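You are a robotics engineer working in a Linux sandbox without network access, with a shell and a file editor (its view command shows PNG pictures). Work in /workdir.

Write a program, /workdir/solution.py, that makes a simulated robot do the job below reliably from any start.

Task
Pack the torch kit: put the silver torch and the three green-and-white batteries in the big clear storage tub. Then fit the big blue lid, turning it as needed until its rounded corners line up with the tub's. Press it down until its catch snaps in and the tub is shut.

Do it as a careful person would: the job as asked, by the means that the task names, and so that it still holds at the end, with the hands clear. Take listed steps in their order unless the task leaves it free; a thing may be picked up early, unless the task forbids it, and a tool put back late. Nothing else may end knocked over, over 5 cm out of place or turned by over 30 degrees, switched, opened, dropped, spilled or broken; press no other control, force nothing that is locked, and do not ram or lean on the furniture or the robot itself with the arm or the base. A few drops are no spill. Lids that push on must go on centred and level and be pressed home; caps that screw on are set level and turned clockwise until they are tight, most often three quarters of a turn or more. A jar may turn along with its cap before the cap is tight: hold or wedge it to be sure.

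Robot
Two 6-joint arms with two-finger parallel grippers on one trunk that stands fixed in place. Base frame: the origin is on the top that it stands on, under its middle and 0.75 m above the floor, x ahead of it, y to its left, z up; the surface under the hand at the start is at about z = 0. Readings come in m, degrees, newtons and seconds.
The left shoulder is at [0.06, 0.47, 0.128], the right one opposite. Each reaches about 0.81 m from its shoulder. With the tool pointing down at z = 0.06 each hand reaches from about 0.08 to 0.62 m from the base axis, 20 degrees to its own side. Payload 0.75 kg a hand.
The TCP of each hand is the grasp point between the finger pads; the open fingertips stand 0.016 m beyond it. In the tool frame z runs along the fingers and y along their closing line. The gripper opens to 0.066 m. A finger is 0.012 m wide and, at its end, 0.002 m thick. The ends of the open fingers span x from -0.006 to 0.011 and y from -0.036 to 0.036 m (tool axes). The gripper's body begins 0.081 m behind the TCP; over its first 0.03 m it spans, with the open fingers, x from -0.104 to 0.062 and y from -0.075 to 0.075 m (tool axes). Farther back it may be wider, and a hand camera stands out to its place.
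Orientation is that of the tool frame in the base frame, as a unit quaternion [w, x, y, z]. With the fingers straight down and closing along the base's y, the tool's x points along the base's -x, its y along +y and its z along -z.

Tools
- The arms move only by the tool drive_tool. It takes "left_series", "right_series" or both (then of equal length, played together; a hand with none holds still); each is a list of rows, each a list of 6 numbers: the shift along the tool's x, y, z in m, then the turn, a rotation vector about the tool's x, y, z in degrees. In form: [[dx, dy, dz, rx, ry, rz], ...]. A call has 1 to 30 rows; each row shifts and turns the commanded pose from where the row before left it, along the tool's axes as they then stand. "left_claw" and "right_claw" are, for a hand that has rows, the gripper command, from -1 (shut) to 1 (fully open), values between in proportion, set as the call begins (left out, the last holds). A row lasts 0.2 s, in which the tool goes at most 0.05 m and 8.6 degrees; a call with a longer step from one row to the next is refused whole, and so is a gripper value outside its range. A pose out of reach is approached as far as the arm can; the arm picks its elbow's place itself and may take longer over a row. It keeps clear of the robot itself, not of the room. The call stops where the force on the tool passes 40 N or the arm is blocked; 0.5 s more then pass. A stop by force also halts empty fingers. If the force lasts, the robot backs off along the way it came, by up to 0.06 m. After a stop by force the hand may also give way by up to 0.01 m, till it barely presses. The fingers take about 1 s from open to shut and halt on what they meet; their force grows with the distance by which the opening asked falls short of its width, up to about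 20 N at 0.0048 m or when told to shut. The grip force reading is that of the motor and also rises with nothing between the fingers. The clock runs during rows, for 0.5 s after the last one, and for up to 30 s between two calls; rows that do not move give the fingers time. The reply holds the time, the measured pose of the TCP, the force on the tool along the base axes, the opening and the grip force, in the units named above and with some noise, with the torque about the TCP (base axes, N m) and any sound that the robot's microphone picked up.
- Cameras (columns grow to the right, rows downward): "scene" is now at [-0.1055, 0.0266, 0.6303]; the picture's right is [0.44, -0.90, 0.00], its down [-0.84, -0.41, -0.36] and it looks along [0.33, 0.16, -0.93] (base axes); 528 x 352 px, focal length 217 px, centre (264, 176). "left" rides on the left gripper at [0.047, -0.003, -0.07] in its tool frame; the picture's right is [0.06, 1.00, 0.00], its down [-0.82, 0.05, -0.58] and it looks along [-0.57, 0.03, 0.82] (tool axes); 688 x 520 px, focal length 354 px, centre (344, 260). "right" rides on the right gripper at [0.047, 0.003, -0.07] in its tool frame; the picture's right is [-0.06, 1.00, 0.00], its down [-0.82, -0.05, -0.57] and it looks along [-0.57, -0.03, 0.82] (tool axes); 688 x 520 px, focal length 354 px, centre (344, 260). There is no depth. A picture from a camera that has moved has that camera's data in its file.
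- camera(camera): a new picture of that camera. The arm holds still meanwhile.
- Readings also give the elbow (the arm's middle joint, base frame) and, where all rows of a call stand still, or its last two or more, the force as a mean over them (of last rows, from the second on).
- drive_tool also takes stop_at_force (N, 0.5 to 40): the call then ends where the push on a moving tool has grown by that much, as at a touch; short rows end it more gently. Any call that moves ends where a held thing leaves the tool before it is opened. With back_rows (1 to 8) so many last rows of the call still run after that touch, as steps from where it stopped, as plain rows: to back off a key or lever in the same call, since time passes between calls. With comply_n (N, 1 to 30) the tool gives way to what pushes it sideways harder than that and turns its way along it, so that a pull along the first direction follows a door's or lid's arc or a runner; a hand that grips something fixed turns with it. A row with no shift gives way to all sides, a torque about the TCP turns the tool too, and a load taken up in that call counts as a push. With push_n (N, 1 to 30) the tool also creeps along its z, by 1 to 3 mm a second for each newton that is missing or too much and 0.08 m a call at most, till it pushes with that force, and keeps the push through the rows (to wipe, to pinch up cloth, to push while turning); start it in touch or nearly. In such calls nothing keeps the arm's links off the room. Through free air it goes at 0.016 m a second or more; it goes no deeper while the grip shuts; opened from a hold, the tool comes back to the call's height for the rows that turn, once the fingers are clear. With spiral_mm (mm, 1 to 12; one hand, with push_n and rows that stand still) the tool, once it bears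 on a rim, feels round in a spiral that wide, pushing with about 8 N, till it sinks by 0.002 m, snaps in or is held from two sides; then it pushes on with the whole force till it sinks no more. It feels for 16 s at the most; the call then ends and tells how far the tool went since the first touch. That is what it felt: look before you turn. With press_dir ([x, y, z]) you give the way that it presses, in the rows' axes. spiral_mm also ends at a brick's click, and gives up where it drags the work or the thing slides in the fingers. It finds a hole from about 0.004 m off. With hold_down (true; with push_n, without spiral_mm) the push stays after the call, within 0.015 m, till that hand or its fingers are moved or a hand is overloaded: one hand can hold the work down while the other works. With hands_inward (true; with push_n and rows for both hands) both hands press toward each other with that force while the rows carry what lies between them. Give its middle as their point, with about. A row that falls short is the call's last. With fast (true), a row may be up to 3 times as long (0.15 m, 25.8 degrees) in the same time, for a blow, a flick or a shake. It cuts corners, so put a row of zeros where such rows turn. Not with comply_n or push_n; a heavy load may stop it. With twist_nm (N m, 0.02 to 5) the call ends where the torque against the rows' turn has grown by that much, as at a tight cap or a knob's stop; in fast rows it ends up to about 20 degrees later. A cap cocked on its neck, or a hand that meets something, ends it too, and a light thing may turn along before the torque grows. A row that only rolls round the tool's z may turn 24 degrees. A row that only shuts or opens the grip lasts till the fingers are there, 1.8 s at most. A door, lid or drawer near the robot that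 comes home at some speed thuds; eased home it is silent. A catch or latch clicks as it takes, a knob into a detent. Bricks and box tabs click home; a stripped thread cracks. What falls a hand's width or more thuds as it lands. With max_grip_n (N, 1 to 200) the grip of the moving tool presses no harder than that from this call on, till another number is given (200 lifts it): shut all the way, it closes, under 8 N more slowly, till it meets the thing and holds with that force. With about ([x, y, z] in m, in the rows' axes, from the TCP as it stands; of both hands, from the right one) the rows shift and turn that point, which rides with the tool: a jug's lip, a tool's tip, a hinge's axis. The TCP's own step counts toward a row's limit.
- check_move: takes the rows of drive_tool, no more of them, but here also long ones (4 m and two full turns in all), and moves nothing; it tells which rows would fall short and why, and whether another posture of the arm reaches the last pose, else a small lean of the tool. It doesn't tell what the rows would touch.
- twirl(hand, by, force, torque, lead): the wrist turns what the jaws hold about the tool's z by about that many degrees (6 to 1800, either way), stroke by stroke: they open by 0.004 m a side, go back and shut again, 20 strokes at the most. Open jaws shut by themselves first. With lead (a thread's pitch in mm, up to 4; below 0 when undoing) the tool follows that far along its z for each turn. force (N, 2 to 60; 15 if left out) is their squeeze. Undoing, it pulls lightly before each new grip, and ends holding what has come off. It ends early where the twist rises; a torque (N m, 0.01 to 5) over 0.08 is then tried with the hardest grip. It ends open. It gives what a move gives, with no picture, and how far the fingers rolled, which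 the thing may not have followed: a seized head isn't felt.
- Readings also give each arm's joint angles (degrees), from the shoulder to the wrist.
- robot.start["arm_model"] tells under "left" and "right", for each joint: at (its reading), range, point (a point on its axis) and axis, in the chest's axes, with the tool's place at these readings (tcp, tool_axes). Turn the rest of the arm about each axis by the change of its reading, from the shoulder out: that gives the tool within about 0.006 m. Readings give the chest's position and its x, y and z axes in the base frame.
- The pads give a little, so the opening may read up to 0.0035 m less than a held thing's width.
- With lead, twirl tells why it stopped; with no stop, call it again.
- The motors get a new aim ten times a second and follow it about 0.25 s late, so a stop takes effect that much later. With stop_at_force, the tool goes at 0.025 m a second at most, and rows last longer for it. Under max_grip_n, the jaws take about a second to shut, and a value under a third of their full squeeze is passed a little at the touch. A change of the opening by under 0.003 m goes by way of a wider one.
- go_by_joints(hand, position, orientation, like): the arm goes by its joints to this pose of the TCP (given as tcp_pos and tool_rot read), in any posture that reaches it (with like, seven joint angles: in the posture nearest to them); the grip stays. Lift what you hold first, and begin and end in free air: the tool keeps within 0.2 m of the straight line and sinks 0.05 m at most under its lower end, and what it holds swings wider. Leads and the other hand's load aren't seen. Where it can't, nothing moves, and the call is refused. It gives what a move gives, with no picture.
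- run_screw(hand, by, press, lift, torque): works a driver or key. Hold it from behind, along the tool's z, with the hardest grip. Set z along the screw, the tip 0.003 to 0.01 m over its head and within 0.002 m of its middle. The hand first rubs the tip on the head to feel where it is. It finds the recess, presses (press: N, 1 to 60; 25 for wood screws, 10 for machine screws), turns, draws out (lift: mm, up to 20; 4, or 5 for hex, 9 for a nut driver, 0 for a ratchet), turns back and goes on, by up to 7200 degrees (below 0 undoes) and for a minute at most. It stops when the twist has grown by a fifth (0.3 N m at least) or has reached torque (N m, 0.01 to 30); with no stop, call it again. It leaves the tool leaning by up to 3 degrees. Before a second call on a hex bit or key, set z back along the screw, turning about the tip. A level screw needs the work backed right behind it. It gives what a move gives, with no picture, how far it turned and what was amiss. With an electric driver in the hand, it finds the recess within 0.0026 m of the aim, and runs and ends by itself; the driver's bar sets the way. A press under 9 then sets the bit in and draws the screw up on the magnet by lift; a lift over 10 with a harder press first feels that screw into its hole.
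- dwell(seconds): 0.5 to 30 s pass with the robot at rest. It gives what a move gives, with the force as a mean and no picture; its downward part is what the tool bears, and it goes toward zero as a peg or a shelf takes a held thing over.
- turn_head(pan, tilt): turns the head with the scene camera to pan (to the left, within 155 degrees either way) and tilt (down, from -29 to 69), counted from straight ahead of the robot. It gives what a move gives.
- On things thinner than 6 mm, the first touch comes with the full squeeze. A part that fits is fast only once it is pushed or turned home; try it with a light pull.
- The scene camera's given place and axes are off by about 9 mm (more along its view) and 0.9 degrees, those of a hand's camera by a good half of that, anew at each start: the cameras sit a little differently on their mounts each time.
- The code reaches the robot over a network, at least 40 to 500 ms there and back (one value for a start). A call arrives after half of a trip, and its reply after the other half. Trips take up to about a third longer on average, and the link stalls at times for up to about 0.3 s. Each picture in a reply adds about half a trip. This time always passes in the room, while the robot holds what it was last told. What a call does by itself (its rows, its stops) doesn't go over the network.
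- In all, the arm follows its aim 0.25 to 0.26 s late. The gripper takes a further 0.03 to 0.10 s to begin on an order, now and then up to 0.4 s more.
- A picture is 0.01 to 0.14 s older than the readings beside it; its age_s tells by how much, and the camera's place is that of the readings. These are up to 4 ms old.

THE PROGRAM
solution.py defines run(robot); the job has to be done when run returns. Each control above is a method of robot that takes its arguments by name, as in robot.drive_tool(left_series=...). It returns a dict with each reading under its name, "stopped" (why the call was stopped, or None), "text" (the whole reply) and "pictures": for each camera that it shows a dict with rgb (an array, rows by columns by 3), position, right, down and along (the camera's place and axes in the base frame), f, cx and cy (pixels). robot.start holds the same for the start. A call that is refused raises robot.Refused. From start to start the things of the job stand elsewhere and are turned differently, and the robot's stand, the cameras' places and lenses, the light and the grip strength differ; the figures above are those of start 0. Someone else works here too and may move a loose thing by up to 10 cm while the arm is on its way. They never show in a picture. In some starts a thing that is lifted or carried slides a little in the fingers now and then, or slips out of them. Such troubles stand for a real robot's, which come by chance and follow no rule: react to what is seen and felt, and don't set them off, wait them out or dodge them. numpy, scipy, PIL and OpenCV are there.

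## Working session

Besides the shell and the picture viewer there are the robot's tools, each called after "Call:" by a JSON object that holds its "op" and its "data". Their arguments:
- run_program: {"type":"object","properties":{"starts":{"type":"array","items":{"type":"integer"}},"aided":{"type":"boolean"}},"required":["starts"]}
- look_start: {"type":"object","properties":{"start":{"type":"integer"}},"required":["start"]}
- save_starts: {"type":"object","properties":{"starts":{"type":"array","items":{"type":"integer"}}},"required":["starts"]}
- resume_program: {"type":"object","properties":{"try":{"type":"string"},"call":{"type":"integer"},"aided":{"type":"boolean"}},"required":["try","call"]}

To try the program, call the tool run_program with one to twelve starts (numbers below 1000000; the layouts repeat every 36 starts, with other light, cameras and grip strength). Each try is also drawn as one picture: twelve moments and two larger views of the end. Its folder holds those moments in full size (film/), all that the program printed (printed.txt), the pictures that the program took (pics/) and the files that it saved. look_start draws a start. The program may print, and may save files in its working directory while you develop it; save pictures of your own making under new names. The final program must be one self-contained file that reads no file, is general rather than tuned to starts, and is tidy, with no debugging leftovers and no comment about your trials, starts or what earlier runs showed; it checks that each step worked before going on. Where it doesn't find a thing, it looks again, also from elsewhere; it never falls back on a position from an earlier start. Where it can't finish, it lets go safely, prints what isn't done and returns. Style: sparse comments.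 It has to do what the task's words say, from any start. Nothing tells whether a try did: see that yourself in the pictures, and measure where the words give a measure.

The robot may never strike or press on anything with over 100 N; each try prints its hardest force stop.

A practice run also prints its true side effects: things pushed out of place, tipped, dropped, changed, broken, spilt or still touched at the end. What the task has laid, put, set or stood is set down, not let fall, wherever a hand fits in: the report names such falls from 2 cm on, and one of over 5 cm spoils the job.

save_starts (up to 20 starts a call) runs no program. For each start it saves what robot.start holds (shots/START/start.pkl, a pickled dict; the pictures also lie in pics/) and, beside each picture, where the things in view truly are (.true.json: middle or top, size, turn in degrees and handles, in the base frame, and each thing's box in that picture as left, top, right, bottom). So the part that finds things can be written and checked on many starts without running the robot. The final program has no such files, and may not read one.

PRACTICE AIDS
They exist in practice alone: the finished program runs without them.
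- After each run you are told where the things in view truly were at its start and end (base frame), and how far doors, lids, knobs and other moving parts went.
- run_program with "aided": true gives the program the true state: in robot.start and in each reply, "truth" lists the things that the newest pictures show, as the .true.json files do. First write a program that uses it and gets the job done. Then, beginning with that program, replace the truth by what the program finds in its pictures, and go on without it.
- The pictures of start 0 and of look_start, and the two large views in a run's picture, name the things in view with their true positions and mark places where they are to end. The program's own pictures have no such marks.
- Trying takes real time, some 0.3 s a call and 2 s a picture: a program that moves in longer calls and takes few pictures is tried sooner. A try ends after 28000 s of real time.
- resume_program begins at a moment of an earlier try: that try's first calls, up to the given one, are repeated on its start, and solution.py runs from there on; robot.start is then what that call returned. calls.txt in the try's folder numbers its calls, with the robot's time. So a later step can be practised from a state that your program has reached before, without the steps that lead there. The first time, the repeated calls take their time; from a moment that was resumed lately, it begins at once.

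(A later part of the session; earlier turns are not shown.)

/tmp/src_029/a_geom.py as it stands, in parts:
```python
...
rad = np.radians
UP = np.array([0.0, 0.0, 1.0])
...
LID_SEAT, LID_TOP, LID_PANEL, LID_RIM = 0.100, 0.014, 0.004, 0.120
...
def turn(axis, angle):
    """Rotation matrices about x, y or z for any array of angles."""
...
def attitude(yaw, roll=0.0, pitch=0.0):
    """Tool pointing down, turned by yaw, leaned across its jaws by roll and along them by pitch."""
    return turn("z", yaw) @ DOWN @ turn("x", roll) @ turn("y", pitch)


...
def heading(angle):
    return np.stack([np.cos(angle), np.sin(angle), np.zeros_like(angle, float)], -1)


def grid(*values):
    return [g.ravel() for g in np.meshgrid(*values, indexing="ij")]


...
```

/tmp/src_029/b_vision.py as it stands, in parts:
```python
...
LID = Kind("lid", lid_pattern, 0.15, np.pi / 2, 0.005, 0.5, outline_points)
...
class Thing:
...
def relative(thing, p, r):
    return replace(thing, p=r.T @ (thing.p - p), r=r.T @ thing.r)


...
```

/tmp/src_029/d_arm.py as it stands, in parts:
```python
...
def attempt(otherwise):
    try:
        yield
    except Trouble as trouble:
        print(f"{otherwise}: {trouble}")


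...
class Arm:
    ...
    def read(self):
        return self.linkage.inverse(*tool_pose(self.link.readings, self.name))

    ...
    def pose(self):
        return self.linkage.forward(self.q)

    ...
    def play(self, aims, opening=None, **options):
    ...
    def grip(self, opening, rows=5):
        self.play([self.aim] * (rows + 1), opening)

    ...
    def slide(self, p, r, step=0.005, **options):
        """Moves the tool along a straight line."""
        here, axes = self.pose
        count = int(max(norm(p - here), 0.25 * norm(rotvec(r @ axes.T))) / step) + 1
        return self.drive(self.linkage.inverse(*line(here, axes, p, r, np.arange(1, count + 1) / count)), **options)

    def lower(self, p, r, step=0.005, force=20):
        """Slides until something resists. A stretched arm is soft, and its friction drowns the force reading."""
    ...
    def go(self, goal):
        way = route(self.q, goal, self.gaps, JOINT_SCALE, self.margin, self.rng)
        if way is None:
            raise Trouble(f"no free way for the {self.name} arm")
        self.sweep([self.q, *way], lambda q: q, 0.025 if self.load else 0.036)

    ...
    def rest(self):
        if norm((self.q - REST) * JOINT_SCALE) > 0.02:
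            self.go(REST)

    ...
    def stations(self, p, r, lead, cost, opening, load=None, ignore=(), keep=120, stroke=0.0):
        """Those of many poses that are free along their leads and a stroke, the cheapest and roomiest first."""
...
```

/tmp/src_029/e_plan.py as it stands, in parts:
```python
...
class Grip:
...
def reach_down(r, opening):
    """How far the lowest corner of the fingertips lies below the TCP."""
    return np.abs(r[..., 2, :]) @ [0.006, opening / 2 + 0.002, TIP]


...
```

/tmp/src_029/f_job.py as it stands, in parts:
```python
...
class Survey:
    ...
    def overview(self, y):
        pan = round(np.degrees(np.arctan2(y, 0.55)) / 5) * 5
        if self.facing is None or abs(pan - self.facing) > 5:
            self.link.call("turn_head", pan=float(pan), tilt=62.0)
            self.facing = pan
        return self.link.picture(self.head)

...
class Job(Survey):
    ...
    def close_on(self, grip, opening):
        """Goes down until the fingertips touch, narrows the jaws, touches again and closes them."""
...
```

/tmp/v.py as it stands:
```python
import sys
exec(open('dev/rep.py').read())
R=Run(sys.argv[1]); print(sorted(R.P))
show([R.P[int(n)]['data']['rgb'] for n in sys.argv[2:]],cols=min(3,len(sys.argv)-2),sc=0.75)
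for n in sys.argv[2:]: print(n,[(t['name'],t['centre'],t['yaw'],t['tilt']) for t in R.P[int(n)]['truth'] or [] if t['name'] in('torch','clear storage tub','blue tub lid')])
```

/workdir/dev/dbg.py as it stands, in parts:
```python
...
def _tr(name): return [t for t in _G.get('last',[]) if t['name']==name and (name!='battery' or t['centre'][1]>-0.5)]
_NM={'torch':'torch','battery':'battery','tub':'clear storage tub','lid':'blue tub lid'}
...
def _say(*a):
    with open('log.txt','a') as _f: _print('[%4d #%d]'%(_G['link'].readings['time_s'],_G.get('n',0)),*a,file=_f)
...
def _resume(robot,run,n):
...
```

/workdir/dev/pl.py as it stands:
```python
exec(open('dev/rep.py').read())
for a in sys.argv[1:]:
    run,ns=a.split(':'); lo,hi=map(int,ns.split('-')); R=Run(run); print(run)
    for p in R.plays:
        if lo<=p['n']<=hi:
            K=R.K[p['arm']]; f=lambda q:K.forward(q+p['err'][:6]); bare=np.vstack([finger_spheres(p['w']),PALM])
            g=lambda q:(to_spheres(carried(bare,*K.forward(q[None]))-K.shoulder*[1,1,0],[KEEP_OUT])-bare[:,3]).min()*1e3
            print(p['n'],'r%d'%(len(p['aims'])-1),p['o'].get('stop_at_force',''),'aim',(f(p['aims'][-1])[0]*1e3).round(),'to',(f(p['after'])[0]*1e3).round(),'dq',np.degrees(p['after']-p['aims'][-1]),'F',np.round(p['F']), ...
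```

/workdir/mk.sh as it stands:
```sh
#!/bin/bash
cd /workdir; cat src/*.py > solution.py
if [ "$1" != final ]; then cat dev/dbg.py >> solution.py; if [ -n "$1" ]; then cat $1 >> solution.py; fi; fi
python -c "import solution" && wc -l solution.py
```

```bash
cd /workdir; tail -n +5 runs/029_start48/log.txt | grep -v " see " | cut -c1-175
```

```text
[ 171 #57] kit ['torch at [150. 244.  18.] err [7. 2. 0.] yaw 1.7 sc 0.77', 'battery at [ 70. 349.   7.] err [0.8 3.7 0. ] yaw 0.2 sc 0.74', 'battery at [141. 347.   7.] err [
[ 181 #60]  grip left elbow 128 c0.2 lean 7 roll 7 w 0.0294 0.054 place left elbow 60 c0.4 lean 1 roll 1 [246.5  41.7  22.3]
[ 191 #63]  agreement 0.56
[ 214 #76]  took w 0.0263 from-plan [0.1 1.4 0.4] torch at [148. 249.  69.] err [ 1.7  0.5 -0.4] yaw -1.7 sc 0.77
[ 244 #89]  laid pos-plan [-0.3 -1.9  1.5] lean 1 F [-0.2, 0.4, 2.1]
[ 255 #94]  drag? ('left elbow 114 c1.2 lean 42 roll 0', 0.066)
[ 255 #95]  grip left elbow 114 c1.2 lean 42 roll 0 w 0.05 0.066 place left elbow 64 c0.2 lean 11 roll 0 [218.1  -5.9  22.7]
[ 291 #109]  took w 0.0487 from-plan [ 1.7  3.  -1.3] battery at [ 58. 301.  59.] err [-0.3  3.4 -1.3] yaw 0.1 sc 0.81
[ 323 #120]  laid pos-plan [-1.2 -1.6 -0.9] lean 12 F [-5.1, 14.5, 7.1]
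[ 343 #127]  grip left elbow 129 c0.2 lean 14 roll 0 w 0.014 0.032 place left elbow 62 c0.4 lean 16 roll 9 [269.9  97.6  22.2]
[ 371 #142]  took w 0.0126 from-plan [-0.9  2.2 -0.9] battery at [136. 336.  56.] err [-1.2  3.7 -1.6] yaw -0.6 sc 0.80
[ 392 #152]  laid pos-plan [1.1 0.9 0.5] lean 16 F [-3.2, 5.0, 12.1]
[ 397 #154] Setback: no free way for the left arm
[ 397 #154] recover
[ 405 #157] Setback: no free way for the left arm
[ 405 #157] recover
[ 436 #163] Setback: no battery where one was expected
[ 436 #163] recover
[ 453 #168]  grip left elbow 133 c0.1 lean 7 roll 0 w 0.014 0.032 place left elbow 77 c1.6 lean 17 roll 16 [287.   68.2  22.5]
[ 483 #181]  took w 0.0128 from-plan [ 0.6  1.  -0.1] battery at [223. 363.  57.] err [-0.6  3.   0.1] yaw -0.1 sc 0.85
[ 492 #185]  tub moved 10.4 tub at [237.  44.   0.] err [2.1 2.3 0. ] yaw -0.2 sc 189.00
[ 519 #195]  laid pos-plan [-4.4 -2.3  2.7] lean 16 F [0.9, -0.3, 15.3]
[ 525 #198]  stock hidden 0 ['torch at [242.  41.  18.] err [-1.5  9.1 -4. ] yaw -1.3 sc 0.77', 'battery at [223. -17.   7.] err [-1.7  3.7 -4. ] yaw -1.0 sc 0.81', 'battery a
[ 525 #198]  pinch left elbow 34 c1.8 lean 35 roll 8 [-121.7    7.9   19.4] seat left elbow 102 c0.3 lean 35 roll 8 [-121.9    2.   119.4]
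[ 543 #203]  reference [ 0.8 -3.4 -1.8] [-0.5 -0.2  0.3] 260.0
[ 579 #218]  took w 0.0156 from-plan [ -3.5 -10.4   6.4] lid at [ 243. -218.   29.] err [ 2.9 -7.4 10.4] yaw 0.6 sc 116.00
[ 583 #221]  held lid at [ 241. -200.  153.] err [0.7 0.6 0.5] yaw 0.8 sc 70.00 tilt 4 true [4] w 0.0158
[ 589 #222] drive trouble the left arm fell short aim [-87.3  57.1  17.5   6.9  66.1   3.4] read [-86.9  60.1   8.7   6.1  71.3   4.3] rows 4 pos [ 120.4 -199.5  235.3]
[ 589 #222] Setback: the left arm fell short
[ 589 #222] recover
[ 601 #226] Setback: something is in the way
[ 601 #226] recover
[ 612 #233]  laid pos-plan [ 0.  -0.6 -5. ] lean 39 F [-0.1, 3.5, -1.2]
[ 641 #241] locate lid at [ 239. -236.    0.] err [0.5 1.4 0. ] yaw -0.8 sc 134.00 tilt 0 [{'name': 'blue tub lid', 'centre': [0.238, -0.237, 0.007], 'size': [0.257, 0.257, 0.
[ 641 #241]  pinch right elbow 107 c1.5 lean 29 roll 8 [-121.7    8.2   19.8] seat right elbow 87 c1.0 lean 29 roll 8 [  -0.5 -122.   119.8]
[ 658 #247]  reference [-0.1 -1.8 -2.6] [ 0.3 -0.2  0.4] 253.0
[ 686 #262]  took w 0.0160 from-plan [ 0.5 -1.5 -1.5] lid at [ 238. -234.   49.] err [-0.9  4.4  2.2] yaw -0.2 sc 134.00
[ 690 #265]  held lid at [ 237. -239.  163.] err [-0.9 -0.8  1.3] yaw 0.2 sc 79.00 tilt 3 true [2] w 0.0160
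[ 708 #271]  misfit 0.165 [4.8 5.6] seen [ -3.9   1.7 161. ] tw [-0.2 -0.8 -0.9] sc 51/253 TRUE [ -4.   2. 161.] yaw -1 tilt 1
[ 711 #274]  misfit 0.13 [1.5 2.3] seen [  0.8   0.2 128.5] tw [-0.3 -0.3 -0.1] sc 68/253 TRUE [  1.   0. 128.] yaw 0 tilt 0
[ 717 #279]  misfit 0.113 [1.1 2.3] seen [ -1.4  -0.4 114.7] tw [ 0.1  0.3 -0.1] sc 71/253 TRUE [ -1.   0. 114.] yaw 0 tilt 0
[ 729 #287]  laid pos-plan [2.  2.3 0.7] lean 30 F [0.3, -1.6, -0.4]
[ 731 #289]  misfit 0.1 [1.7 2.9] seen [ 1.2 -0.6 98.2] tw [ 0.4 -0.4  0.6] sc 82/189 TRUE [  0.   0. 100.] yaw 0 tilt 0
[ 762 #296] ['heard: snap']
[ 767 #299]  press 22 [240.   42.7 121.6] [-2.4, 8.3, -3.9]
[ 779 #304]  misfit 0.1 [8.1 1.8] seen [  5.1  -6.1 101.1] tw [0.1 0.3 0.2] sc 63/189 TRUE [  0.   0. 100.] yaw 0 tilt 0
[ 779 #304] recover
[ 787 #306] The tub is shut.
[ 787 #306] end
```

```bash
cd /workdir; python dev/pl.py 029_start8:139-149 029_start14:115-121 029_start17:74-79 029_start48:145-157 029_start48:291-299 | cut -c1-150; grep -B1 -A0 "Setback: no battery" runs/029_start{8,48}/log.txt | cut -c1-200; grep " kit" runs/029_start{8,48}/log.txt | cut -c1-420
```

```text
029_start8
139 r7  aim [231. 398. 159.] to [231. 398. 152.] dq [ 0.   1.2  0.5  0.  -0.4 -0. ] F [ 3.  0. -9.] w12.7 ko 87/83 
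140 r26  aim [196.  44. 164.] to [198.  47. 164.] dq [ 0.3 -0.2  0.4  0.3 -0.   0.1] F [-6. 19. -6.] w12.7 ko 339/338 
143 r17  aim [170.  31. 164.] to [171.  31. 157.] dq [ 0.2  1.1 -0.2 -0.1  0.4  0.4] F [-5. 21. -6.] w12.7 ko 346/344 
146 r12 20 aim [171.  41. 121.] to [171.  33. 148.] dq [ -0.4   3.3 -10.1   0.3  10.    0.4] F [-3. 13. -6.] w12.7 ko 316/341 row 4 (left hand): 
147 r10 20 aim [171.  41. 122.] to [171.  34. 143.] dq [-0.4  3.2 -8.8  0.4  8.8  0.3] F [-3. 13. -6.] w12.7 ko 316/338 row 4 (left hand): 
148 r9 20 aim [171.  41. 119.] to [171.  35. 135.] dq [-0.3  2.7 -7.1  0.4  7.2  0.1] F [-4. 14. -6.] w12.7 ko 315/333 row 4 (left hand): 
149 r7 20 aim [171.  41. 116.] to [171.  37. 119.] dq [-0.1  2.3 -4.1  0.   4.1  0.1] F [  3. -12.   2.] w12.7 ko 315/324 row 5 (left hand): 
029_start14
116 r14 20 aim [321. -73. 120.] to [312. -68. 122.] dq [-0.7 -0.7  0.4 -0.3  2.4  0.5] F [  6. -17.   2.] w12.7 ko 410/406 row 12 (left hand):
117 r3 20 aim [320. -70. 114.] to [317. -69. 120.] dq [-0.2 -0.7 -0.1 -0.2  0.5  0.5] F [ 1. -4.  6.] w12.7 ko 407/407 
118 r16 20 aim [344. -89.  61.] to [320. -70. 108.] dq [-1.6 -7.5  3.9 -0.7  5.3  0.7] F [ 1.  0. -2.] w12.7 ko 421/406 row 4 (left hand): 
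119 r13 20 aim [344. -89.  61.] to [325. -73. 107.] dq [-1.3 -6.9  3.4 -0.2  4.3 -0.1] F [ 4. -8. -0.] w12.7 ko 421/410 row 4 (left hand): 
120 r13 20 aim [343. -89.  60.] to [329. -75. 109.] dq [-1.  -6.8  2.9  0.1  3.9 -0.7] F [  5. -11.   2.] w12.7 ko 421/412 row 4 (left hand): 
121 r13 20 aim [343. -89.  60.] to [330. -75. 110.] dq [-1.  -6.8  2.7  0.3  3.9 -0.7] F [-5. 12. -4.] w12.7 ko 421/413 row 3 (left hand): 
029_start17
77 r12 20 aim [216.  34. 105.] to [217.  31. 105.] dq [-0.2  0.7 -1.   0.5  0.4 -0.3] F [-1. -1.  4.] w27.7 ko 293/296 
78 r13 20 aim [221.  23.  46.] to [220.  22.  46.] dq [-0.2  0.1 -0.3  0.2  0.2 -0.1] F [-1.  2.  9.] w27.7 ko 289/290 
79 r4 20 aim [225.  14.  37.] to [224.  12.  47.] dq [-0.1 -1.2  0.1 -0.4  0.  -0.1] F [-6. 15. 20.] w27.7 ko 296/297 
029_start48
147 r13 20 aim [265.  90. 105.] to [263.  87. 105.] dq [-0.4  0.5 -0.7  0.   0.4  0.5] F [ 1. -3.  5.] w12.6 ko 284/286 
148 r13 20 aim [270.  97.  45.] to [270.  95.  43.] dq [-0.1  0.9 -1.  -0.2  0.9  0.3] F [-0. -2.  5.] w12.6 ko 260/262 
149 r4 20 aim [272.  99.  31.] to [270.  99.  26.] dq [-0.2  0.8 -0.3 -0.1  0.2  0.2] F [ 1. -3.  5.] w12.6 ko 255/255 
150 r4 13 aim [270.  98.  22.] to [270.  99.  22.] dq [ 0.   0.3 -0.4 -0.2  0.7  0.4] F [ 0. -5. 15.] w12.6 ko 253/253 
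151 r2  aim [270.  99.  22.] to [270.  99.  22.] dq [-0.1 -0.1  0.2  0.2 -0.2 -0.2] F [-2.  2. 13.] w12.6 ko 253/253 
152 r4  aim [270.  99.  22.] to [271.  98.  23.] dq [ 0.1 -0.1 -0.   0.1 -0.1  0.1] F [-3.  5. 12.] w24.3 ko 253/254 
153 r14  aim [256.  81. 183.] to [257.  82. 152.] dq [ 0.2  3.2  1.2 -0.1 -0.7 -0.2] F [ 0. -1. -8.] w24.9 ko 319/310 
154 r1  aim [256.  81. 183.] to [257.  82. 155.] dq [ 0.2  3.1  0.9 -0.2 -0.4  0.1] F [  6. -13.  -0.] w65.4 ko 302/294 
156 r1  aim [255.  83. 194.] to [256.  82. 166.] dq [ 0.1  3.2  0.7 -0.2 -0.4 -0.1] F [ 1. -2. -7.] w65.4 ko 304/297 
157 r1  aim [255.  83. 194.] to [256.  81. 168.] dq [ 0.1  3.3  0.2 -0.2  0.   0. ] F [ 0. -2. -7.] w65.4 ko 304/298 
029_start48
291 r12  aim [ 182. -470.  302.] to [ 185. -468.  302.] dq [ 0.9  0.5 -0.1 -0.1 -0.2  0.5] F [7. 2. 8.] w31.4 ko 173/173 
292 r3  aim [253. 303. 278.] to [253. 302. 275.] dq [-0.5  0.4  0.2  0.3 -0.3 -0.3] F [0. 0. 2.] w1.2 ko 224/222 
293 r30  aim [172. 171. 185.] to [172. 173. 180.] dq [ 0.4  0.3  0.8 -0.  -0.3  0.5] F [-5. 10. -2.] w1.2 ko 224/220 
294 r18  aim [238.  44. 165.] to [239.  45. 160.] dq [ 0.3  0.7 -0.1 -0.   0.4 -0. ] F [-3. 10. -1.] w1.2 ko 275/274 
295 r8 20 aim [235.  46. 126.] to [238.  44. 126.] dq [ 0.1  0.7 -1.   0.4  0.4 -0.4] F [ 2. -1.  5.] w1.2 ko 253/256 
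296 r6 13 aim [239.  48. 117.] to [238.  46. 123.] dq [-0.2  0.1 -1.4  0.1  1.4 -0.1] F [-5. 12. -2.] w1.2 ko 248/253 row 6 (left hand): 
297 r5 13 aim [236.  47. 117.] to [238.  46. 121.] dq [ 0.1  0.4 -1.4  0.1  1.6 -0.2] F [-2.  3.  9.] w0.9 ko 248/253 
298 r2  aim [238.  46. 121.] to [238.  46. 121.] dq [-0.1  0.2 -0.4  0.3  0.6 -0.8] F [-6. 12. -0.] w1.3 ko 253/254 
299 r19 22 aim [237.  46.  83.] to [240.  43. 122.] dq [-0.  -2.  -4.7  0.6  6.  -1.4] F [-2.  8. -4.] w1.3 ko 236/255 row 9 (left hand): 
runs/029_start8/log.txt-[ 275 #111]  laid pos-plan [ 2.4 -0.4  0.1] lean 10 F [1.8, -3.4, 1.0]
runs/029_start8/log.txt:[ 296 #117] Setback: no battery where one was expected
--
runs/029_start48/log.txt-[ 405 #157] recover
runs/029_start48/log.txt:[ 436 #163] Setback: no battery where one was expected
runs/029_start8/log.txt:[ 151 #53] kit ['torch at [108. 226.  18.] err [ 7. -2.  0.] yaw 1.1 sc 0.80', 'battery at [ 43. 334.   7.] err [ 2.2 -0.3  0. ] yaw -2.1 sc 0.79', 'battery at [242. 408.   7.] err [ 4.7 -0.6  0. ] yaw -2.4 sc 0.69', 'battery at [322. 191.   7.] err [ 4.2 -3.1  0. ] yaw -1.4 sc 0.66', 'battery at [147. 638.   7.] err [-89.6 228.7   0. ] yaw 84.1 sc 0.32']
runs/029_start48/log.txt:[ 171 #57] kit ['torch at [150. 244.  18.] err [7. 2. 0.] yaw 1.7 sc 0.77', 'battery at [ 70. 349.   7.] err [0.8 3.7 0. ] yaw 0.2 sc 0.74', 'battery at [141. 347.   7.] err [1.6 3.7 0. ] yaw -0.9 sc 0.71', 'battery at [236. 364.   7.] err [3.7 4.4 0. ] yaw -1.5 sc 0.71', 'battery at [144. 651.   7.] err [-87.6 291.2   0. ] yaw -13.4 sc 0.30']
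```

```bash
cd /workdir; python /tmp/v.py 029_start17 59 74 76 98 112 114; python dev/pl.py 029_start17:60-73 029_start17:99-111 | cut -c1-130; sed -n 10,22p runs/029_start17/log.txt | cut -c1-170
```

```text
[4, 6, 8, 10, 12, 13, 15, 17, 19, 21, 23, 25, 28, 29, 31, 32, 34, 36, 38, 40, 42, 45, 47, 49, 50, 52, 53, 56, 59, 74, 76, 95, 98, 112, 113, 123, 129, 142, 143, 153, 156, 172, 173, 183, 187, 202, 203, 212, 214, 216, 219, 220, 224, 226, 241, 242, 246, 248, 252, 253, 258, 268, 281]
029_start17
60 r11 20 aim [297. 217.  40.] to [297. 218.  39.] dq [ 0.2  0.5 -0.3 -0.   0.4  0.4] F [ 2. -1.  6.] w54.0 ko 170/170 
61 r5 20 aim [293. 216.  25.] to [293. 216.  24.] dq [ 0.2  0.5 -0.3 -0.   0.4  0.3] F [ 2. -0.  6.] w54.0 ko 163/163 
62 r4 13 aim [291. 216.  17.] to [293. 216.  24.] dq [ 0.3 -0.4 -0.9  0.3  1.6 -0.8] F [ 0. -1.  2.] w54.0 ko 158/163 row 4 (left 
63 r4 13 aim [291. 216.  17.] to [293. 216.  24.] dq [ 0.4 -0.4 -0.8  0.2  1.6 -0.5] F [-1.  3. -0.] w54.1 ko 158/162 row 3 (left 
64 r2  aim [293. 216.  24.] to [293. 216.  24.] dq [-0.  -0.   0.   0.   0.   0.1] F [ 5. -2.  2.] w54.1 ko 162/162 
65 r5  aim [293. 216.  24.] to [292. 216.  24.] dq [-0.2 -0.1  0.1  0.1  0.   0.1] F [ 0.  2. -1.] w36.1 ko 162/162 
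66 r4 13 aim [294. 218.  17.] to [292. 216.  23.] dq [-0.3 -0.4 -0.6  0.2  1.3 -0.3] F [ 1. -1.  1.] w36.1 ko 158/161 row 4 (left 
67 r4 13 aim [294. 218.  17.] to [292. 216.  23.] dq [-0.3 -0.6 -0.3 -0.1  0.9  0.1] F [-2. -0. -0.] w36.1 ko 159/161 row 3 (left 
68 r2  aim [292. 216.  23.] to [292. 216.  23.] dq [-0.   0.  -0.   0.   0.   0.1] F [-2. -1. -1.] w36.1 ko 161/161 
69 r5  aim [292. 216.  23.] to [293. 216.  23.] dq [ 0.   0.  -0.   0.   0.   0.1] F [ 2. -1.  1.] w27.7 ko 161/161 
70 r7  aim [311. 220.  87.] to [306. 221.  71.] dq [-0.2  1.9  1.  -0.2 -0.9  0.3] F [  0.  -2. -12.] w27.7 ko 195/187 
71 r6  aim [308. 223. 160.] to [306. 223. 148.] dq [-0.1  1.9  0.3 -0.2  0.2  0.5] F [  1.  -2. -10.] w27.7 ko 226/221 
72 r30  aim [245.  82. 164.] to [246.  86. 163.] dq [ 0.4  0.   0.1 -0.3  0.8  0.5] F [-5. 12. -4.] w27.7 ko 290/288 
73 r14  aim [210.  40. 166.] to [211.  41. 161.] dq [ 0.1  0.6 -0.   0.3  0.3  0.2] F [-5. 13. -4.] w27.7 ko 309/308 
029_start17
99 r12 20 aim [284. 222.  41.] to [285. 223.  40.] dq [ 0.3  0.2 -0.2  0.1  0.3 -0. ] F [1. 0. 7.] w53.8 ko 124/124 
100 r6 20 aim [284. 218.  26.] to [285. 219.  25.] dq [ 0.3  0.4 -0.4  0.1  0.4  0.1] F [ 2.  2. 11.] w53.9 ko 120/121 
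101 r4 13 aim [283. 217.  18.] to [285. 219.  25.] dq [ 0.6 -1.  -0.6  0.5  1.7 -0.5] F [-3.  1.  1.] w53.5 ko 118/121 row 4 (left
102 r4 13 aim [283. 217.  18.] to [286. 219.  25.] dq [ 0.4 -1.  -0.6  0.8  1.6 -1.1] F [-0.  1.  1.] w53.8 ko 118/121 row 3 (left
103 r2  aim [286. 219.  25.] to [286. 219.  25.] dq [ 0.  -0.  -0.  -0.   0.   0.1] F [ 3. -1.  0.] w53.8 ko 121/121 
104 r5  aim [286. 219.  25.] to [285. 219.  25.] dq [ 0.  -0.   0.  -0.1  0.1  0.3] F [ 3. -2. -0.] w36.6 ko 121/121 
105 r4 13 aim [283. 217.  18.] to [283. 218.  23.] dq [ 0.3 -0.9 -0.  -0.   1.   0.4] F [-2.  1. -1.] w36.7 ko 118/118 row 4 (left
106 r4 13 aim [289. 214.  21.] to [288. 217.  23.] dq [ 0.1 -0.6  0.5  0.2  0.1 -0.3] F [-8.  8.  3.] w36.6 ko 123/121 
107 r2  aim [288. 217.  23.] to [289. 216.  23.] dq [ 0.   0.2 -0.3 -0.1  0.   0.1] F [-2. -0. -0.] w36.6 ko 121/122 
108 r5  aim [288. 217.  23.] to [289. 216.  23.] dq [-0.1  0.2 -0.3  0.1 -0.1 -0.1] F [ 1. -1.  2.] w28.0 ko 121/122 
109 r8  aim [291. 229.  84.] to [288. 230.  71.] dq [-0.2  1.8  0.7 -0.2 -0.7  0.2] F [  2.  -1. -11.] w28.0 ko 141/136 
110 r7  aim [289. 231. 169.] to [287. 233. 155.] dq [ 0.2  1.7  0.8 -0.2 -0.1  0.4] F [  1.  -4. -10.] w28.0 ko 197/191 
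111 r17  aim [188.  21. 167.] to [192.  24. 166.] dq [0.4 0.  0.1 0.4 0.2 0.3] F [-5. 18. -7.] w28.0 ko 335/334 
[ 230 #79] Setback: something is in the way
[ 230 #79] recover
[ 261 #90]  laid pos-plan [-2.4  0.6 20. ] lean 15 F [-3.2, 2.8, -0.9]
[ 270 #95]  see l torch at [300. 215.  18.] err [ 0.4 -1.4  0. ] yaw 0.2 sc 0.76 el 80
[ 270 #95]  grip left elbow 111 c0.3 lean 14 roll 14 w 0.0294 0.054 place left elbow 59 c0.4 lean 1 roll 1 [186.7  24.8  24.5]
[ 277 #98]  agreement 0.70
[ 300 #109]  took w 0.0280 from-plan [ 3.8 -1.4  2.9] torch at [303. 228.  69.] err [ 3.5 -0.3  3.7] yaw -0.5 sc 0.76
[ 323 #119]  laid pos-plan [ 0.9 -1.8  3.8] lean 1 F [1.4, -4.0, 1.0]
[ 337 #123]  see l battery at [239. 480.   7.] err [0.4 1.8 0. ] yaw 0.2 sc 0.68 el 50
[ 341 #126]  grip left elbow 122 c0.8 lean 35 roll 6 w 0.014 0.032 place left elbow 57 c1.3 lean 19 roll 1 [175.3  75.7  30.3]
[ 347 #129]  see l battery at [239. 478.   7.] err [ 0.  -0.3  0. ] yaw -0.2 sc 0.80 el 71
[ 368 #139]  took w 0.0125 from-plan [-2.6  1.3  0. ] battery at [248. 445.  58.] err [-0.5  0.9 -0.1] yaw -0.4 sc 0.68
[ 393 #149]  laid pos-plan [-0.4  0.2 -1.1] lean 19 F [-2.5, 5.6, -1.0]Traceback (most recent call last):
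  File "/tmp/v.py", line 4, in <module>
    show([R.P[int(n)]['data']['rgb'] for n in sys.argv[2:]],cols=min(3,len(sys.argv)-2),sc=0.75)
          ~~~^^^^^^^^
KeyError: 114
```

View /tmp/a.png

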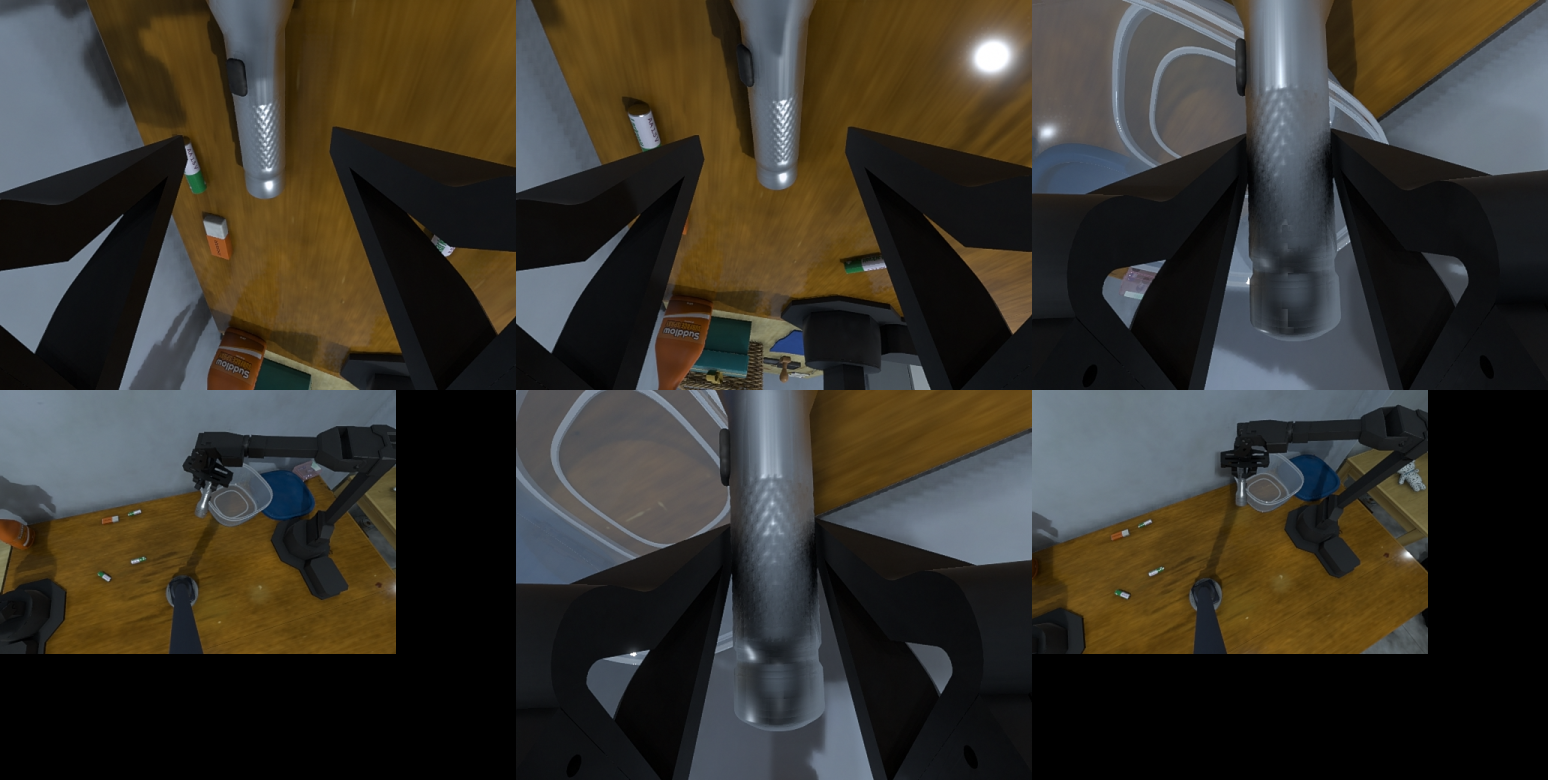

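```bash
cd /workdir; sed -i 's/print(sorted(R.P))/0/; s/sc=0.75/sc=0.6/' /tmp/v.py; python /tmp/v.py 029_start17 59 74 76 98 112 113
```

```text
59 [('torch', [0.307, 0.222, 0.022], -7.0, 0), ('clear storage tub', [0.208, 0.03, 0.054], 81.0, 0), ('blue tub lid', [0.29, -0.264, 0.007], -90.0, 0)]
74 [('torch', [0.206, 0.047, 0.142], 130.0, 22), ('clear storage tub', [0.208, 0.03, 0.054], 81.0, 0), ('blue tub lid', [0.29, -0.264, 0.007], -90.0, 0)]
76 [('torch', [0.206, 0.046, 0.142], 130.0, 22), ('clear storage tub', [0.208, 0.03, 0.054], 81.0, 0), ('blue tub lid', [0.29, -0.264, 0.007], -90.0, 0)]
98 [('torch', [0.3, 0.216, 0.022], -8.0, 0), ('clear storage tub', [0.208, 0.03, 0.054], 81.0, 0), ('blue tub lid', [0.29, -0.264, 0.007], -90.0, 0)]
112 [('torch', [0.202, 0.029, 0.165], 38.0, 18), ('clear storage tub', [0.208, 0.03, 0.054], 81.0, 0), ('blue tub lid', [0.29, -0.264, 0.007], -90.0, 0)]
113 [('torch', [0.202, 0.029, 0.165], 38.0, 18), ('clear storage tub', [0.208, 0.03, 0.054], 81.0, 0), ('blue tub lid', [0.29, -0.264, 0.007], -90.0, 0)]
```

View /tmp/a.png

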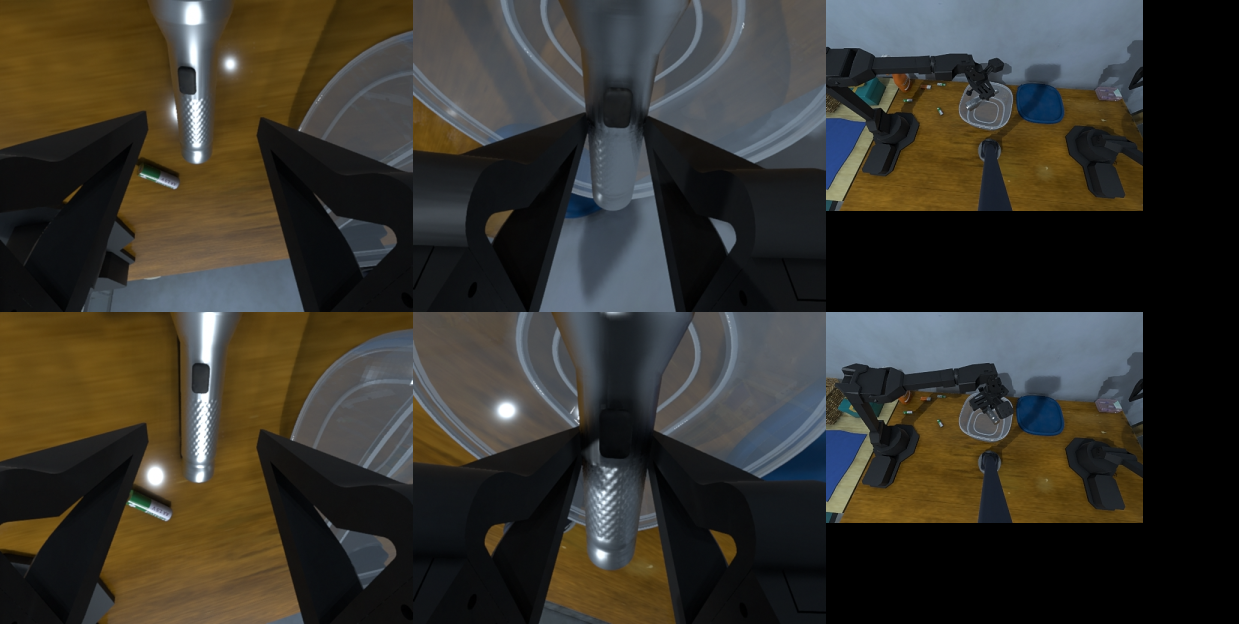

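```bash
cd /workdir; cat > dev/x3.py <<'E'
def RESUME(robot):
    job=_resume(robot,'029_start22',212); room=job.room; arm=job.arms[1]; job.arms[0].rest()
    def state():
        t=_tr(_NM['lid'])[0]; return 'z%.0f t%d w%.1f f%.0f'%(t['centre'][2]*1e3-7,t['tilt'],arm.width*1e3,job.link.readings['right_gripper_force'])
    for pitch,roll in [(28,8.5),(0,8.5),(14,8.5),(28,0),(28,16),(0,0),(0,16),(28,-8),(14,24),(35,8.5),(28,8.5)]:
      with attempt('trial'):
        job.overview(-0.3); t=_tr(_NM['lid'])[0]
        lid=room.lid=Thing(LID,np.array([*t['centre'][:2],0.]),turn('z',rad(t['yaw'])))
        side,flip,pt=grid(np.arange(4)*np.pi/2,[-1,1],rad([-pitch,pitch]))
        r=lid.r@attitude(side-flip*np.pi/2,flip*rad(roll),pt)
        p=lid.p+LID_RIM*heading(side)@lid.r.T-0.014*r[...,2]
        p[:,2]=0.003+reach_down(r,-0.004)
        st=[s for s in arm.stations(p,r,0.05*UP,0*pt,0.035,ignore=[lid])]
        if not st: _say(pitch,roll,'none'); continue
        st=st[0]; g=Grip(st,lid,relative(lid,st.p,st.r),0.017,0.035)
        arm.play([arm.aim]*4,0.035,max_grip_n=200); arm.go(st.entry); job.close_on(g,0.0)
        out=['dz %.1f'%((arm.pose[0][2]-st.p[2])*1e3),state()]; p0,r0=arm.pose
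        try:
            arm.slide(p0+0.018*UP,r0,0.004); out.append(state())
            arm.slide(p0+0.035*UP,r0,0.004); out.append(state())
            for N in (15,11,8,6,4):
                if _tr(_NM['lid'])[0]['tilt']>=6: break
                arm.play([arm.aim]*7,0.0,max_grip_n=N); out.append('N%d: '%N+state())
        except Trouble as e: out.append('lost')
        _say('pitch',pitch,'roll',roll,(st.p-lid.p)*1e3,'x_z %.2f'%st.r[2,0],' | '.join(out))
        arm.slide(p0+0.002*UP,r0); arm.grip(0.035); arm.slide(p0+0.05*UP,r0)
E
./mk.sh dev/x3.py
```

```text
1944 solution.py
```

Call:
{"op": "resume_program", "data": {"try": "029_start22", "call": 212, "aided": true}}

```text
start 22: the program ran to its end; ended at 863 s after 191 calls; force stops 1, the hardest at 47 N; side effects: none; picture: runs/030_start22/film.png
truly, at the start (base frame, m): torch middle [0.184, 0.116, 0.022], turned 159.0 degrees; clear storage tub middle [0.266, -0.079, 0.054], turned -89.0 degrees; battery middle [0.217, 0.237, 0.007], turned 39.0 degrees; battery middle [0.378, 0.272, 0.007], turned 173.0 degrees; battery middle [0.24, 0.385, 0.007], turned -7.0 degrees; eraser middle [0.34, 0.325, 0.006], turned -90.0 degrees; surface spray bottle trigger middle [0.294, 0.57, 0.18], turned to -0.0 degrees (shut 0.0, open 20.0); blue tub lid middle [0.29, -0.345, 0.007], turned -90.0 degrees; surface spray bottle middle [0.325, 0.57, 0.112], turned 0.0 degrees
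truly, at the end (base frame, m): torch middle [0.274, -0.091, 0.026], turned 60.0 degrees; clear storage tub middle [0.263, -0.075, 0.054], turned -85.0 degrees; battery middle [0.223, -0.088, 0.011], turned 132.0 degrees; battery middle [0.335, -0.104, 0.011], turned 128.0 degrees; battery middle [0.312, -0.138, 0.011], turned -16.0 degrees; blue tub lid middle [0.293, -0.327, 0.007], turned -87.0 degrees; battery middle [0.344, -0.588, 0.011], turned -90.0 degrees; pink battery box middle [0.37, -0.61, 0.011], turned -90.0 degrees; surface spray bottle middle [0.325, 0.57, 0.112], turned 0.0 degrees; eraser middle [0.34, 0.325, 0.006], turned -90.0 degrees
truly, parts that move: surface spray bottle trigger turns from 0 (shut) to 20 (open) degrees: -0 at the start, -0 to -0 on the way, -0 at the end; pink battery box lid turns from 0 (shut) to 110 (open) degrees: -0 at the start, -0 to -0 on the way, -0 at the end
trial: stopped in row 7 (right hand): the force on the tool passed its limit at 47 N (the readings are from after the stop); the commanded pose is now the measured one
trial: the fingers came down on something
trial: stopped in row 7 (right hand): the held thing left the tool; the commanded pose is now the measured one
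```

```bash
cd /workdir; cut -c1-260 runs/030_start22/log.txt
```

```text
[ 556 #232] pitch 28 roll 8.5 [  -6.6 -121.8   19.8] x_z -0.46 dz 2.0 | z0 t0 w16.0 f33 | z18 t0 w16.0 f34 | z35 t0 w16.0 f33 | N15: z36 t0 w16.5 f18 | N11: z18 t8 w16.7 f11
[ 597 #253] STOP stopped in row 3 (right hand): the held thing left the tool; the commanded pose is now the measured one
[ 597 #253] pitch 0 roll 8.5 [  -2.1 -122.1   18.8] x_z 0.00 dz 0.5 | z0 t0 w16.0 f33 | z10 t3 w15.9 f33 | z0 t0 w12.7 f0 | lost
[ 599 #254] STOP stopped in row 7 (right hand): the force on the tool passed its limit at 47 N (the readings are from after the stop); the commanded pose is now the measured one
[ 599 #254] drive trouble stopped in row 7 (right hand): the force on the tool passed its limit at 47 N (the readings are from after the stop); the commanded pose is now the measured one aim [ -5.6   4.4 131.4  11.2  44.6 165.3] read [ -5.9   2.4 130.7  11.5  
[ 599 #254] trial: stopped in row 7 (right hand): the force on the tool passed its limit at 47 N (the readings are from after the stop); the commanded pose is now the measured one
[ 612 #263] trial: the fingers came down on something
[ 639 #280] pitch 28 roll 0 [-120.     6.6   19.9] x_z -0.47 dz 3.0 | z0 t0 w15.5 f33 | z9 t4 w15.2 f33 | z19 t8 w14.8 f33
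[ 681 #301] pitch 28 roll 16 [  -6.6 -123.4   19.3] x_z -0.45 dz 3.1 | z0 t0 w15.8 f32 | z25 t3 w15.5 f33 | z41 t3 w15.5 f33 | N15: z40 t2 w16.1 f17 | N11: z18 t8 w16.0 f10
[ 710 #319] STOP stopped in row 1 (right hand): the held thing left the tool; the commanded pose is now the measured one
[ 710 #319] drive trouble stopped in row 1 (right hand): the held thing left the tool; the commanded pose is now the measured one aim [ -0.   -2.5 126.9  -1.1  52.6  -0.5] read [ -0.4   1.5 128.8  -0.4  48.4  -1.3] rows 5 pos [ 300.  -474.6   40.6]
[ 710 #319] pitch 0 roll 0 [   0. -120.   19.] x_z 0.00 dz 1.9 | z0 t0 w16.0 f33 | z0 t0 w0.0 f26 | lost
[ 753 #342] pitch 0 roll 16 [   0.  -123.9   18.4] x_z 0.00 dz 1.5 | z1 t0 w16.4 f33 | z20 t2 w16.2 f33 | z39 t2 w16.1 f33 | N15: z40 t2 w16.6 f17 | N11: z39 t2 w16.6 f11 | N8: z39 t2 w16.6 f11 | N6: z22 t9 w16.6 f7
[ 755 #343] STOP stopped in row 7 (right hand): the held thing left the tool; the commanded pose is now the measured one
[ 755 #343] drive trouble stopped in row 7 (right hand): the held thing left the tool; the commanded pose is now the measured one aim [-10.3   6.  130.9  20.5  47.4 153.6] read [-10.    2.8 129.6  19.   50.9 156.1] rows 8 pos [ 294.8 -461.2   38.8]
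[ 755 #343] trial: stopped in row 7 (right hand): the held thing left the tool; the commanded pose is now the measured one
[ 790 #360] pitch 28 roll -8 [  -4.5 -118.4   19.8] x_z -0.46 dz 5.3 | z0 t0 w14.8 f33 | z9 t4 w14.6 f33 | z18 t8 w14.3 f33
[ 821 #378] pitch 14 roll 24 [   3.2 -125.5   18.5] x_z -0.22 dz 4.5 | z3 t1 w15.4 f32 | z32 t7 w14.8 f33 | z50 t7 w14.8 f33
[ 828 #382] 35 8.5 none
[ 855 #400] pitch 28 roll 8.5 [  -0.2 -122.    19.8] x_z -0.46 dz 2.5 | z0 t0 w15.8 f33 | z19 t0 w15.8 f34 | z36 t0 w15.8 f33 | N15: z23 t7 w16.3 f16
[ 863 #403] end
```

```bash
cd /workdir; python - <<'E'
s=open('dev/x3.py').read()
s=s.replace("[(28,8.5),(0,8.5),(14,8.5),(28,0),(28,16),(0,0),(0,16),(28,-8),(14,24),(35,8.5),(28,8.5)]","[(p,r) for k in range(2) for r in (12,16,20) for p in (0,14,28)]")
s=s.replace("""            arm.slide(p0+0.018*UP,r0,0.004); out.append(state())
            arm.slide(p0+0.035*UP,r0,0.004); out.append(state())
            for N in (15,11,8,6,4):
                if _tr(_NM['lid'])[0]['tilt']>=6: break
""","""            arm.slide(p0+0.06*UP,r0,0.007); out.append(state())
            arm.slide(p0+0.03*UP,r0,0.007); out.append(state()); z0=_tr(_NM['lid'])[0]['centre'][2]
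            for N in (19,15,12,7,5,3):
                if _tr(_NM['lid'])[0]['centre'][2]<z0-0.006: break
""")
s=s.replace("        arm.slide(p0+0.002*UP,r0); arm.grip(0.035); arm.slide(p0+0.05*UP,r0)","""        with attempt('down'):
            if arm.width>0.01 and out[-1]!='lost' and _tr(_NM['lid'])[0]['centre'][2]>0.012: arm.lower(p0+0.005*UP,r0)
        with attempt('open'): arm.grip(0.035)
        arm.slide(p0+0.06*UP,r0)""")
s=s.replace("        st=st[0];","        st=[s for s in st if s.p[1]<lid.p[1]-0.1][0] if any(s.p[1]<lid.p[1]-0.1 for s in st) else st[0];")
open('dev/x3.py','w').write(s)
E
./mk.sh dev/x3.py
```

```text
1947 solution.py
```

Call:
{"op": "resume_program", "data": {"try": "029_start22", "call": 212, "aided": true}}

```text
start 22: the program ran to its end; ended at 1117 s after 341 calls; force stops 0; side effects: none; picture: runs/031_start22/film.png
truly, at the start (base frame, m): torch middle [0.184, 0.116, 0.022], turned 159.0 degrees; clear storage tub middle [0.266, -0.079, 0.054], turned -89.0 degrees; battery middle [0.217, 0.237, 0.007], turned 39.0 degrees; battery middle [0.378, 0.272, 0.007], turned 173.0 degrees; battery middle [0.24, 0.385, 0.007], turned -7.0 degrees; eraser middle [0.34, 0.325, 0.006], turned -90.0 degrees; surface spray bottle trigger middle [0.294, 0.57, 0.18], turned to -0.0 degrees (shut 0.0, open 20.0); blue tub lid middle [0.29, -0.345, 0.007], turned -90.0 degrees; surface spray bottle middle [0.325, 0.57, 0.112], turned 0.0 degrees
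truly, at the end (base frame, m): torch middle [0.271, -0.054, 0.026], turned 55.0 degrees; clear storage tub middle [0.261, -0.036, 0.054], turned -91.0 degrees; battery middle [0.216, -0.049, 0.011], turned 127.0 degrees; battery middle [0.328, -0.073, 0.011], turned 123.0 degrees; battery middle [0.305, -0.102, 0.011], turned -21.0 degrees; blue tub lid middle [0.297, -0.271, 0.007], turned -92.0 degrees; surface spray bottle middle [0.325, 0.57, 0.112], turned 0.0 degrees; eraser middle [0.34, 0.325, 0.006], turned -90.0 degrees; gift box lid middle [0.26, 0.77, 0.087], turned -84.0 degrees; gift box middle [0.26, 0.77, 0.039], turned -84.0 degrees
truly, parts that move: surface spray bottle trigger turns from 0 (shut) to 20 (open) degrees: -0 at the start, -0 to -0 on the way, -0 at the end; pink battery box lid turns from 0 (shut) to 110 (open) degrees: -0 at the start, -0 to -0 on the way, -0 at the end
down: stopped in row 6 (right hand): the held thing left the tool; the commanded pose is now the measured one
```

```bash
cd /workdir; grep pitch runs/031_start22/log.txt | sed -e 's/^\[[^]]*\]//' -e 's/ w[0-9.]*//2g' | cut -c1-260
```

```text
 pitch 0 roll 12 [   0.  -122.9   18.7] x_z 0.00 dz 0.7 | z0 t0 w16.7 f33 | z60 t1 f33 | z31 t1 f33 | N19: z29 t1 f20 | N15: z20 t4 f16
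 pitch 14 roll 12 [   1.2 -122.9   19.6] x_z -0.24 dz 1.1 | z0 t0 w16.1 f33 | z60 t1 f33 | z31 t1 f33 | N19: z29 t1 f20 | N15: z25 t2 f17 | N12: z24 t2 f14
 pitch 28 roll 12 [  -8.7 -122.4   19.6] x_z -0.46 dz 2.2 | z0 t0 w16.3 f33 | z59 t0 f33 | z32 t1 f33 | N19: z30 t1 f20 | N15: z31 t1 f17 | N12: z30 t1 f13 | N7: z14 t6 f6
 pitch 0 roll 16 [  -2.2 -123.8   18.4] x_z 0.00 dz 1.9 | z1 t0 w16.1 f33 | z65 t2 f33 | z34 t2 f33 | N19: z34 t2 f20 | N15: z33 t2 f16 | N12: z29 t0 f13 | N7: z15 t7 f7
 pitch 14 roll 16 [  -3.4 -123.7   19.3] x_z -0.23 dz 2.8 | z3 t1 w15.7 f33 | z64 t2 f33 | z34 t2 f33 | N19: z34 t2 f20 | N15: z34 t2 f17 | N12: z16 t5 f13
 pitch 28 roll 16 [  -6.6 -123.4   19.3] x_z -0.45 dz 3.3 | z1 t1 w16.1 f33 | z65 t3 f33 | z40 t4 f33 | N19: z40 t4 f21 | N15: z37 t2 f17 | N12: z17 t6 f14
 pitch 0 roll 20 [   0.  -124.8   18. ] x_z 0.00 dz 2.7 | z1 t0 w16.2 f33 | z69 t5 f33 | z42 t5 f33 | N19: z42 t5 f21 | N15: z41 t5 f17 | N12: z29 t1 f12
 pitch 14 roll 20 [  -1.  -124.7   19. ] x_z -0.23 dz 3.0 | z1 t0 w15.6 f33 | z79 t11 f32 | z51 t12 f33 | N19: z49 t11 f21 | lost
 pitch 28 roll 20 [  -8.7 -124.1   18.9] x_z -0.44 dz 4.8 | z0 t0 w15.2 f33 | z76 t10 f33 | z60 t15 f32 | N19: z59 t15 f20 | N15: z58 t15 f17 | N12: z59 t15 f14 | lost
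 pitch 0 roll 12 [  -2.1 -122.9   18.7] x_z 0.00 dz 0.6 | z0 t0 w16.6 f33 | z58 t2 f33 | z34 t1 f33 | N19: z30 t2 f21 | N15: z30 t2 f16 | N12: z29 t2 f14 | N7: z16 t7 f6
 pitch 14 roll 12 [  -3.4 -122.8   19.6] x_z -0.24 dz 1.6 | z0 t0 w16.0 f33 | lost
 pitch 0 roll 16 [   0.  -123.9   18.4] x_z 0.00 dz 1.5 | z1 t0 w16.5 f33 | z56 t1 f34 | z33 t1 f33 | N19: z32 t1 f21 | N15: z31 t2 f17 | N12: z26 t1 f14
 pitch 14 roll 16 [   1.2 -123.8   19.3] x_z -0.23 dz 2.0 | z0 t0 w15.9 f33 | z58 t2 f34 | z35 t3 f33 | N19: z35 t3 f21 | N15: z26 t1 f17
 pitch 0 roll 20 [  -2.2 -124.8   18. ] x_z 0.00 dz 2.5 | z1 t0 w16.3 f33 | z77 t9 f33 | z53 t11 f34 | N19: z54 t12 f20 | N15: z54 t12 f16 | N12: z54 t12 f13 | lost
 pitch 14 roll 20 [  -3.1 -124.7   19. ] x_z -0.23 dz 2.8 | z1 t0 w15.8 f33 | lost
 pitch 28 roll 20 [ -10.9 -123.9   18.9] x_z -0.44 dz 4.0 | z1 t0 w16.0 f33 | lost
```

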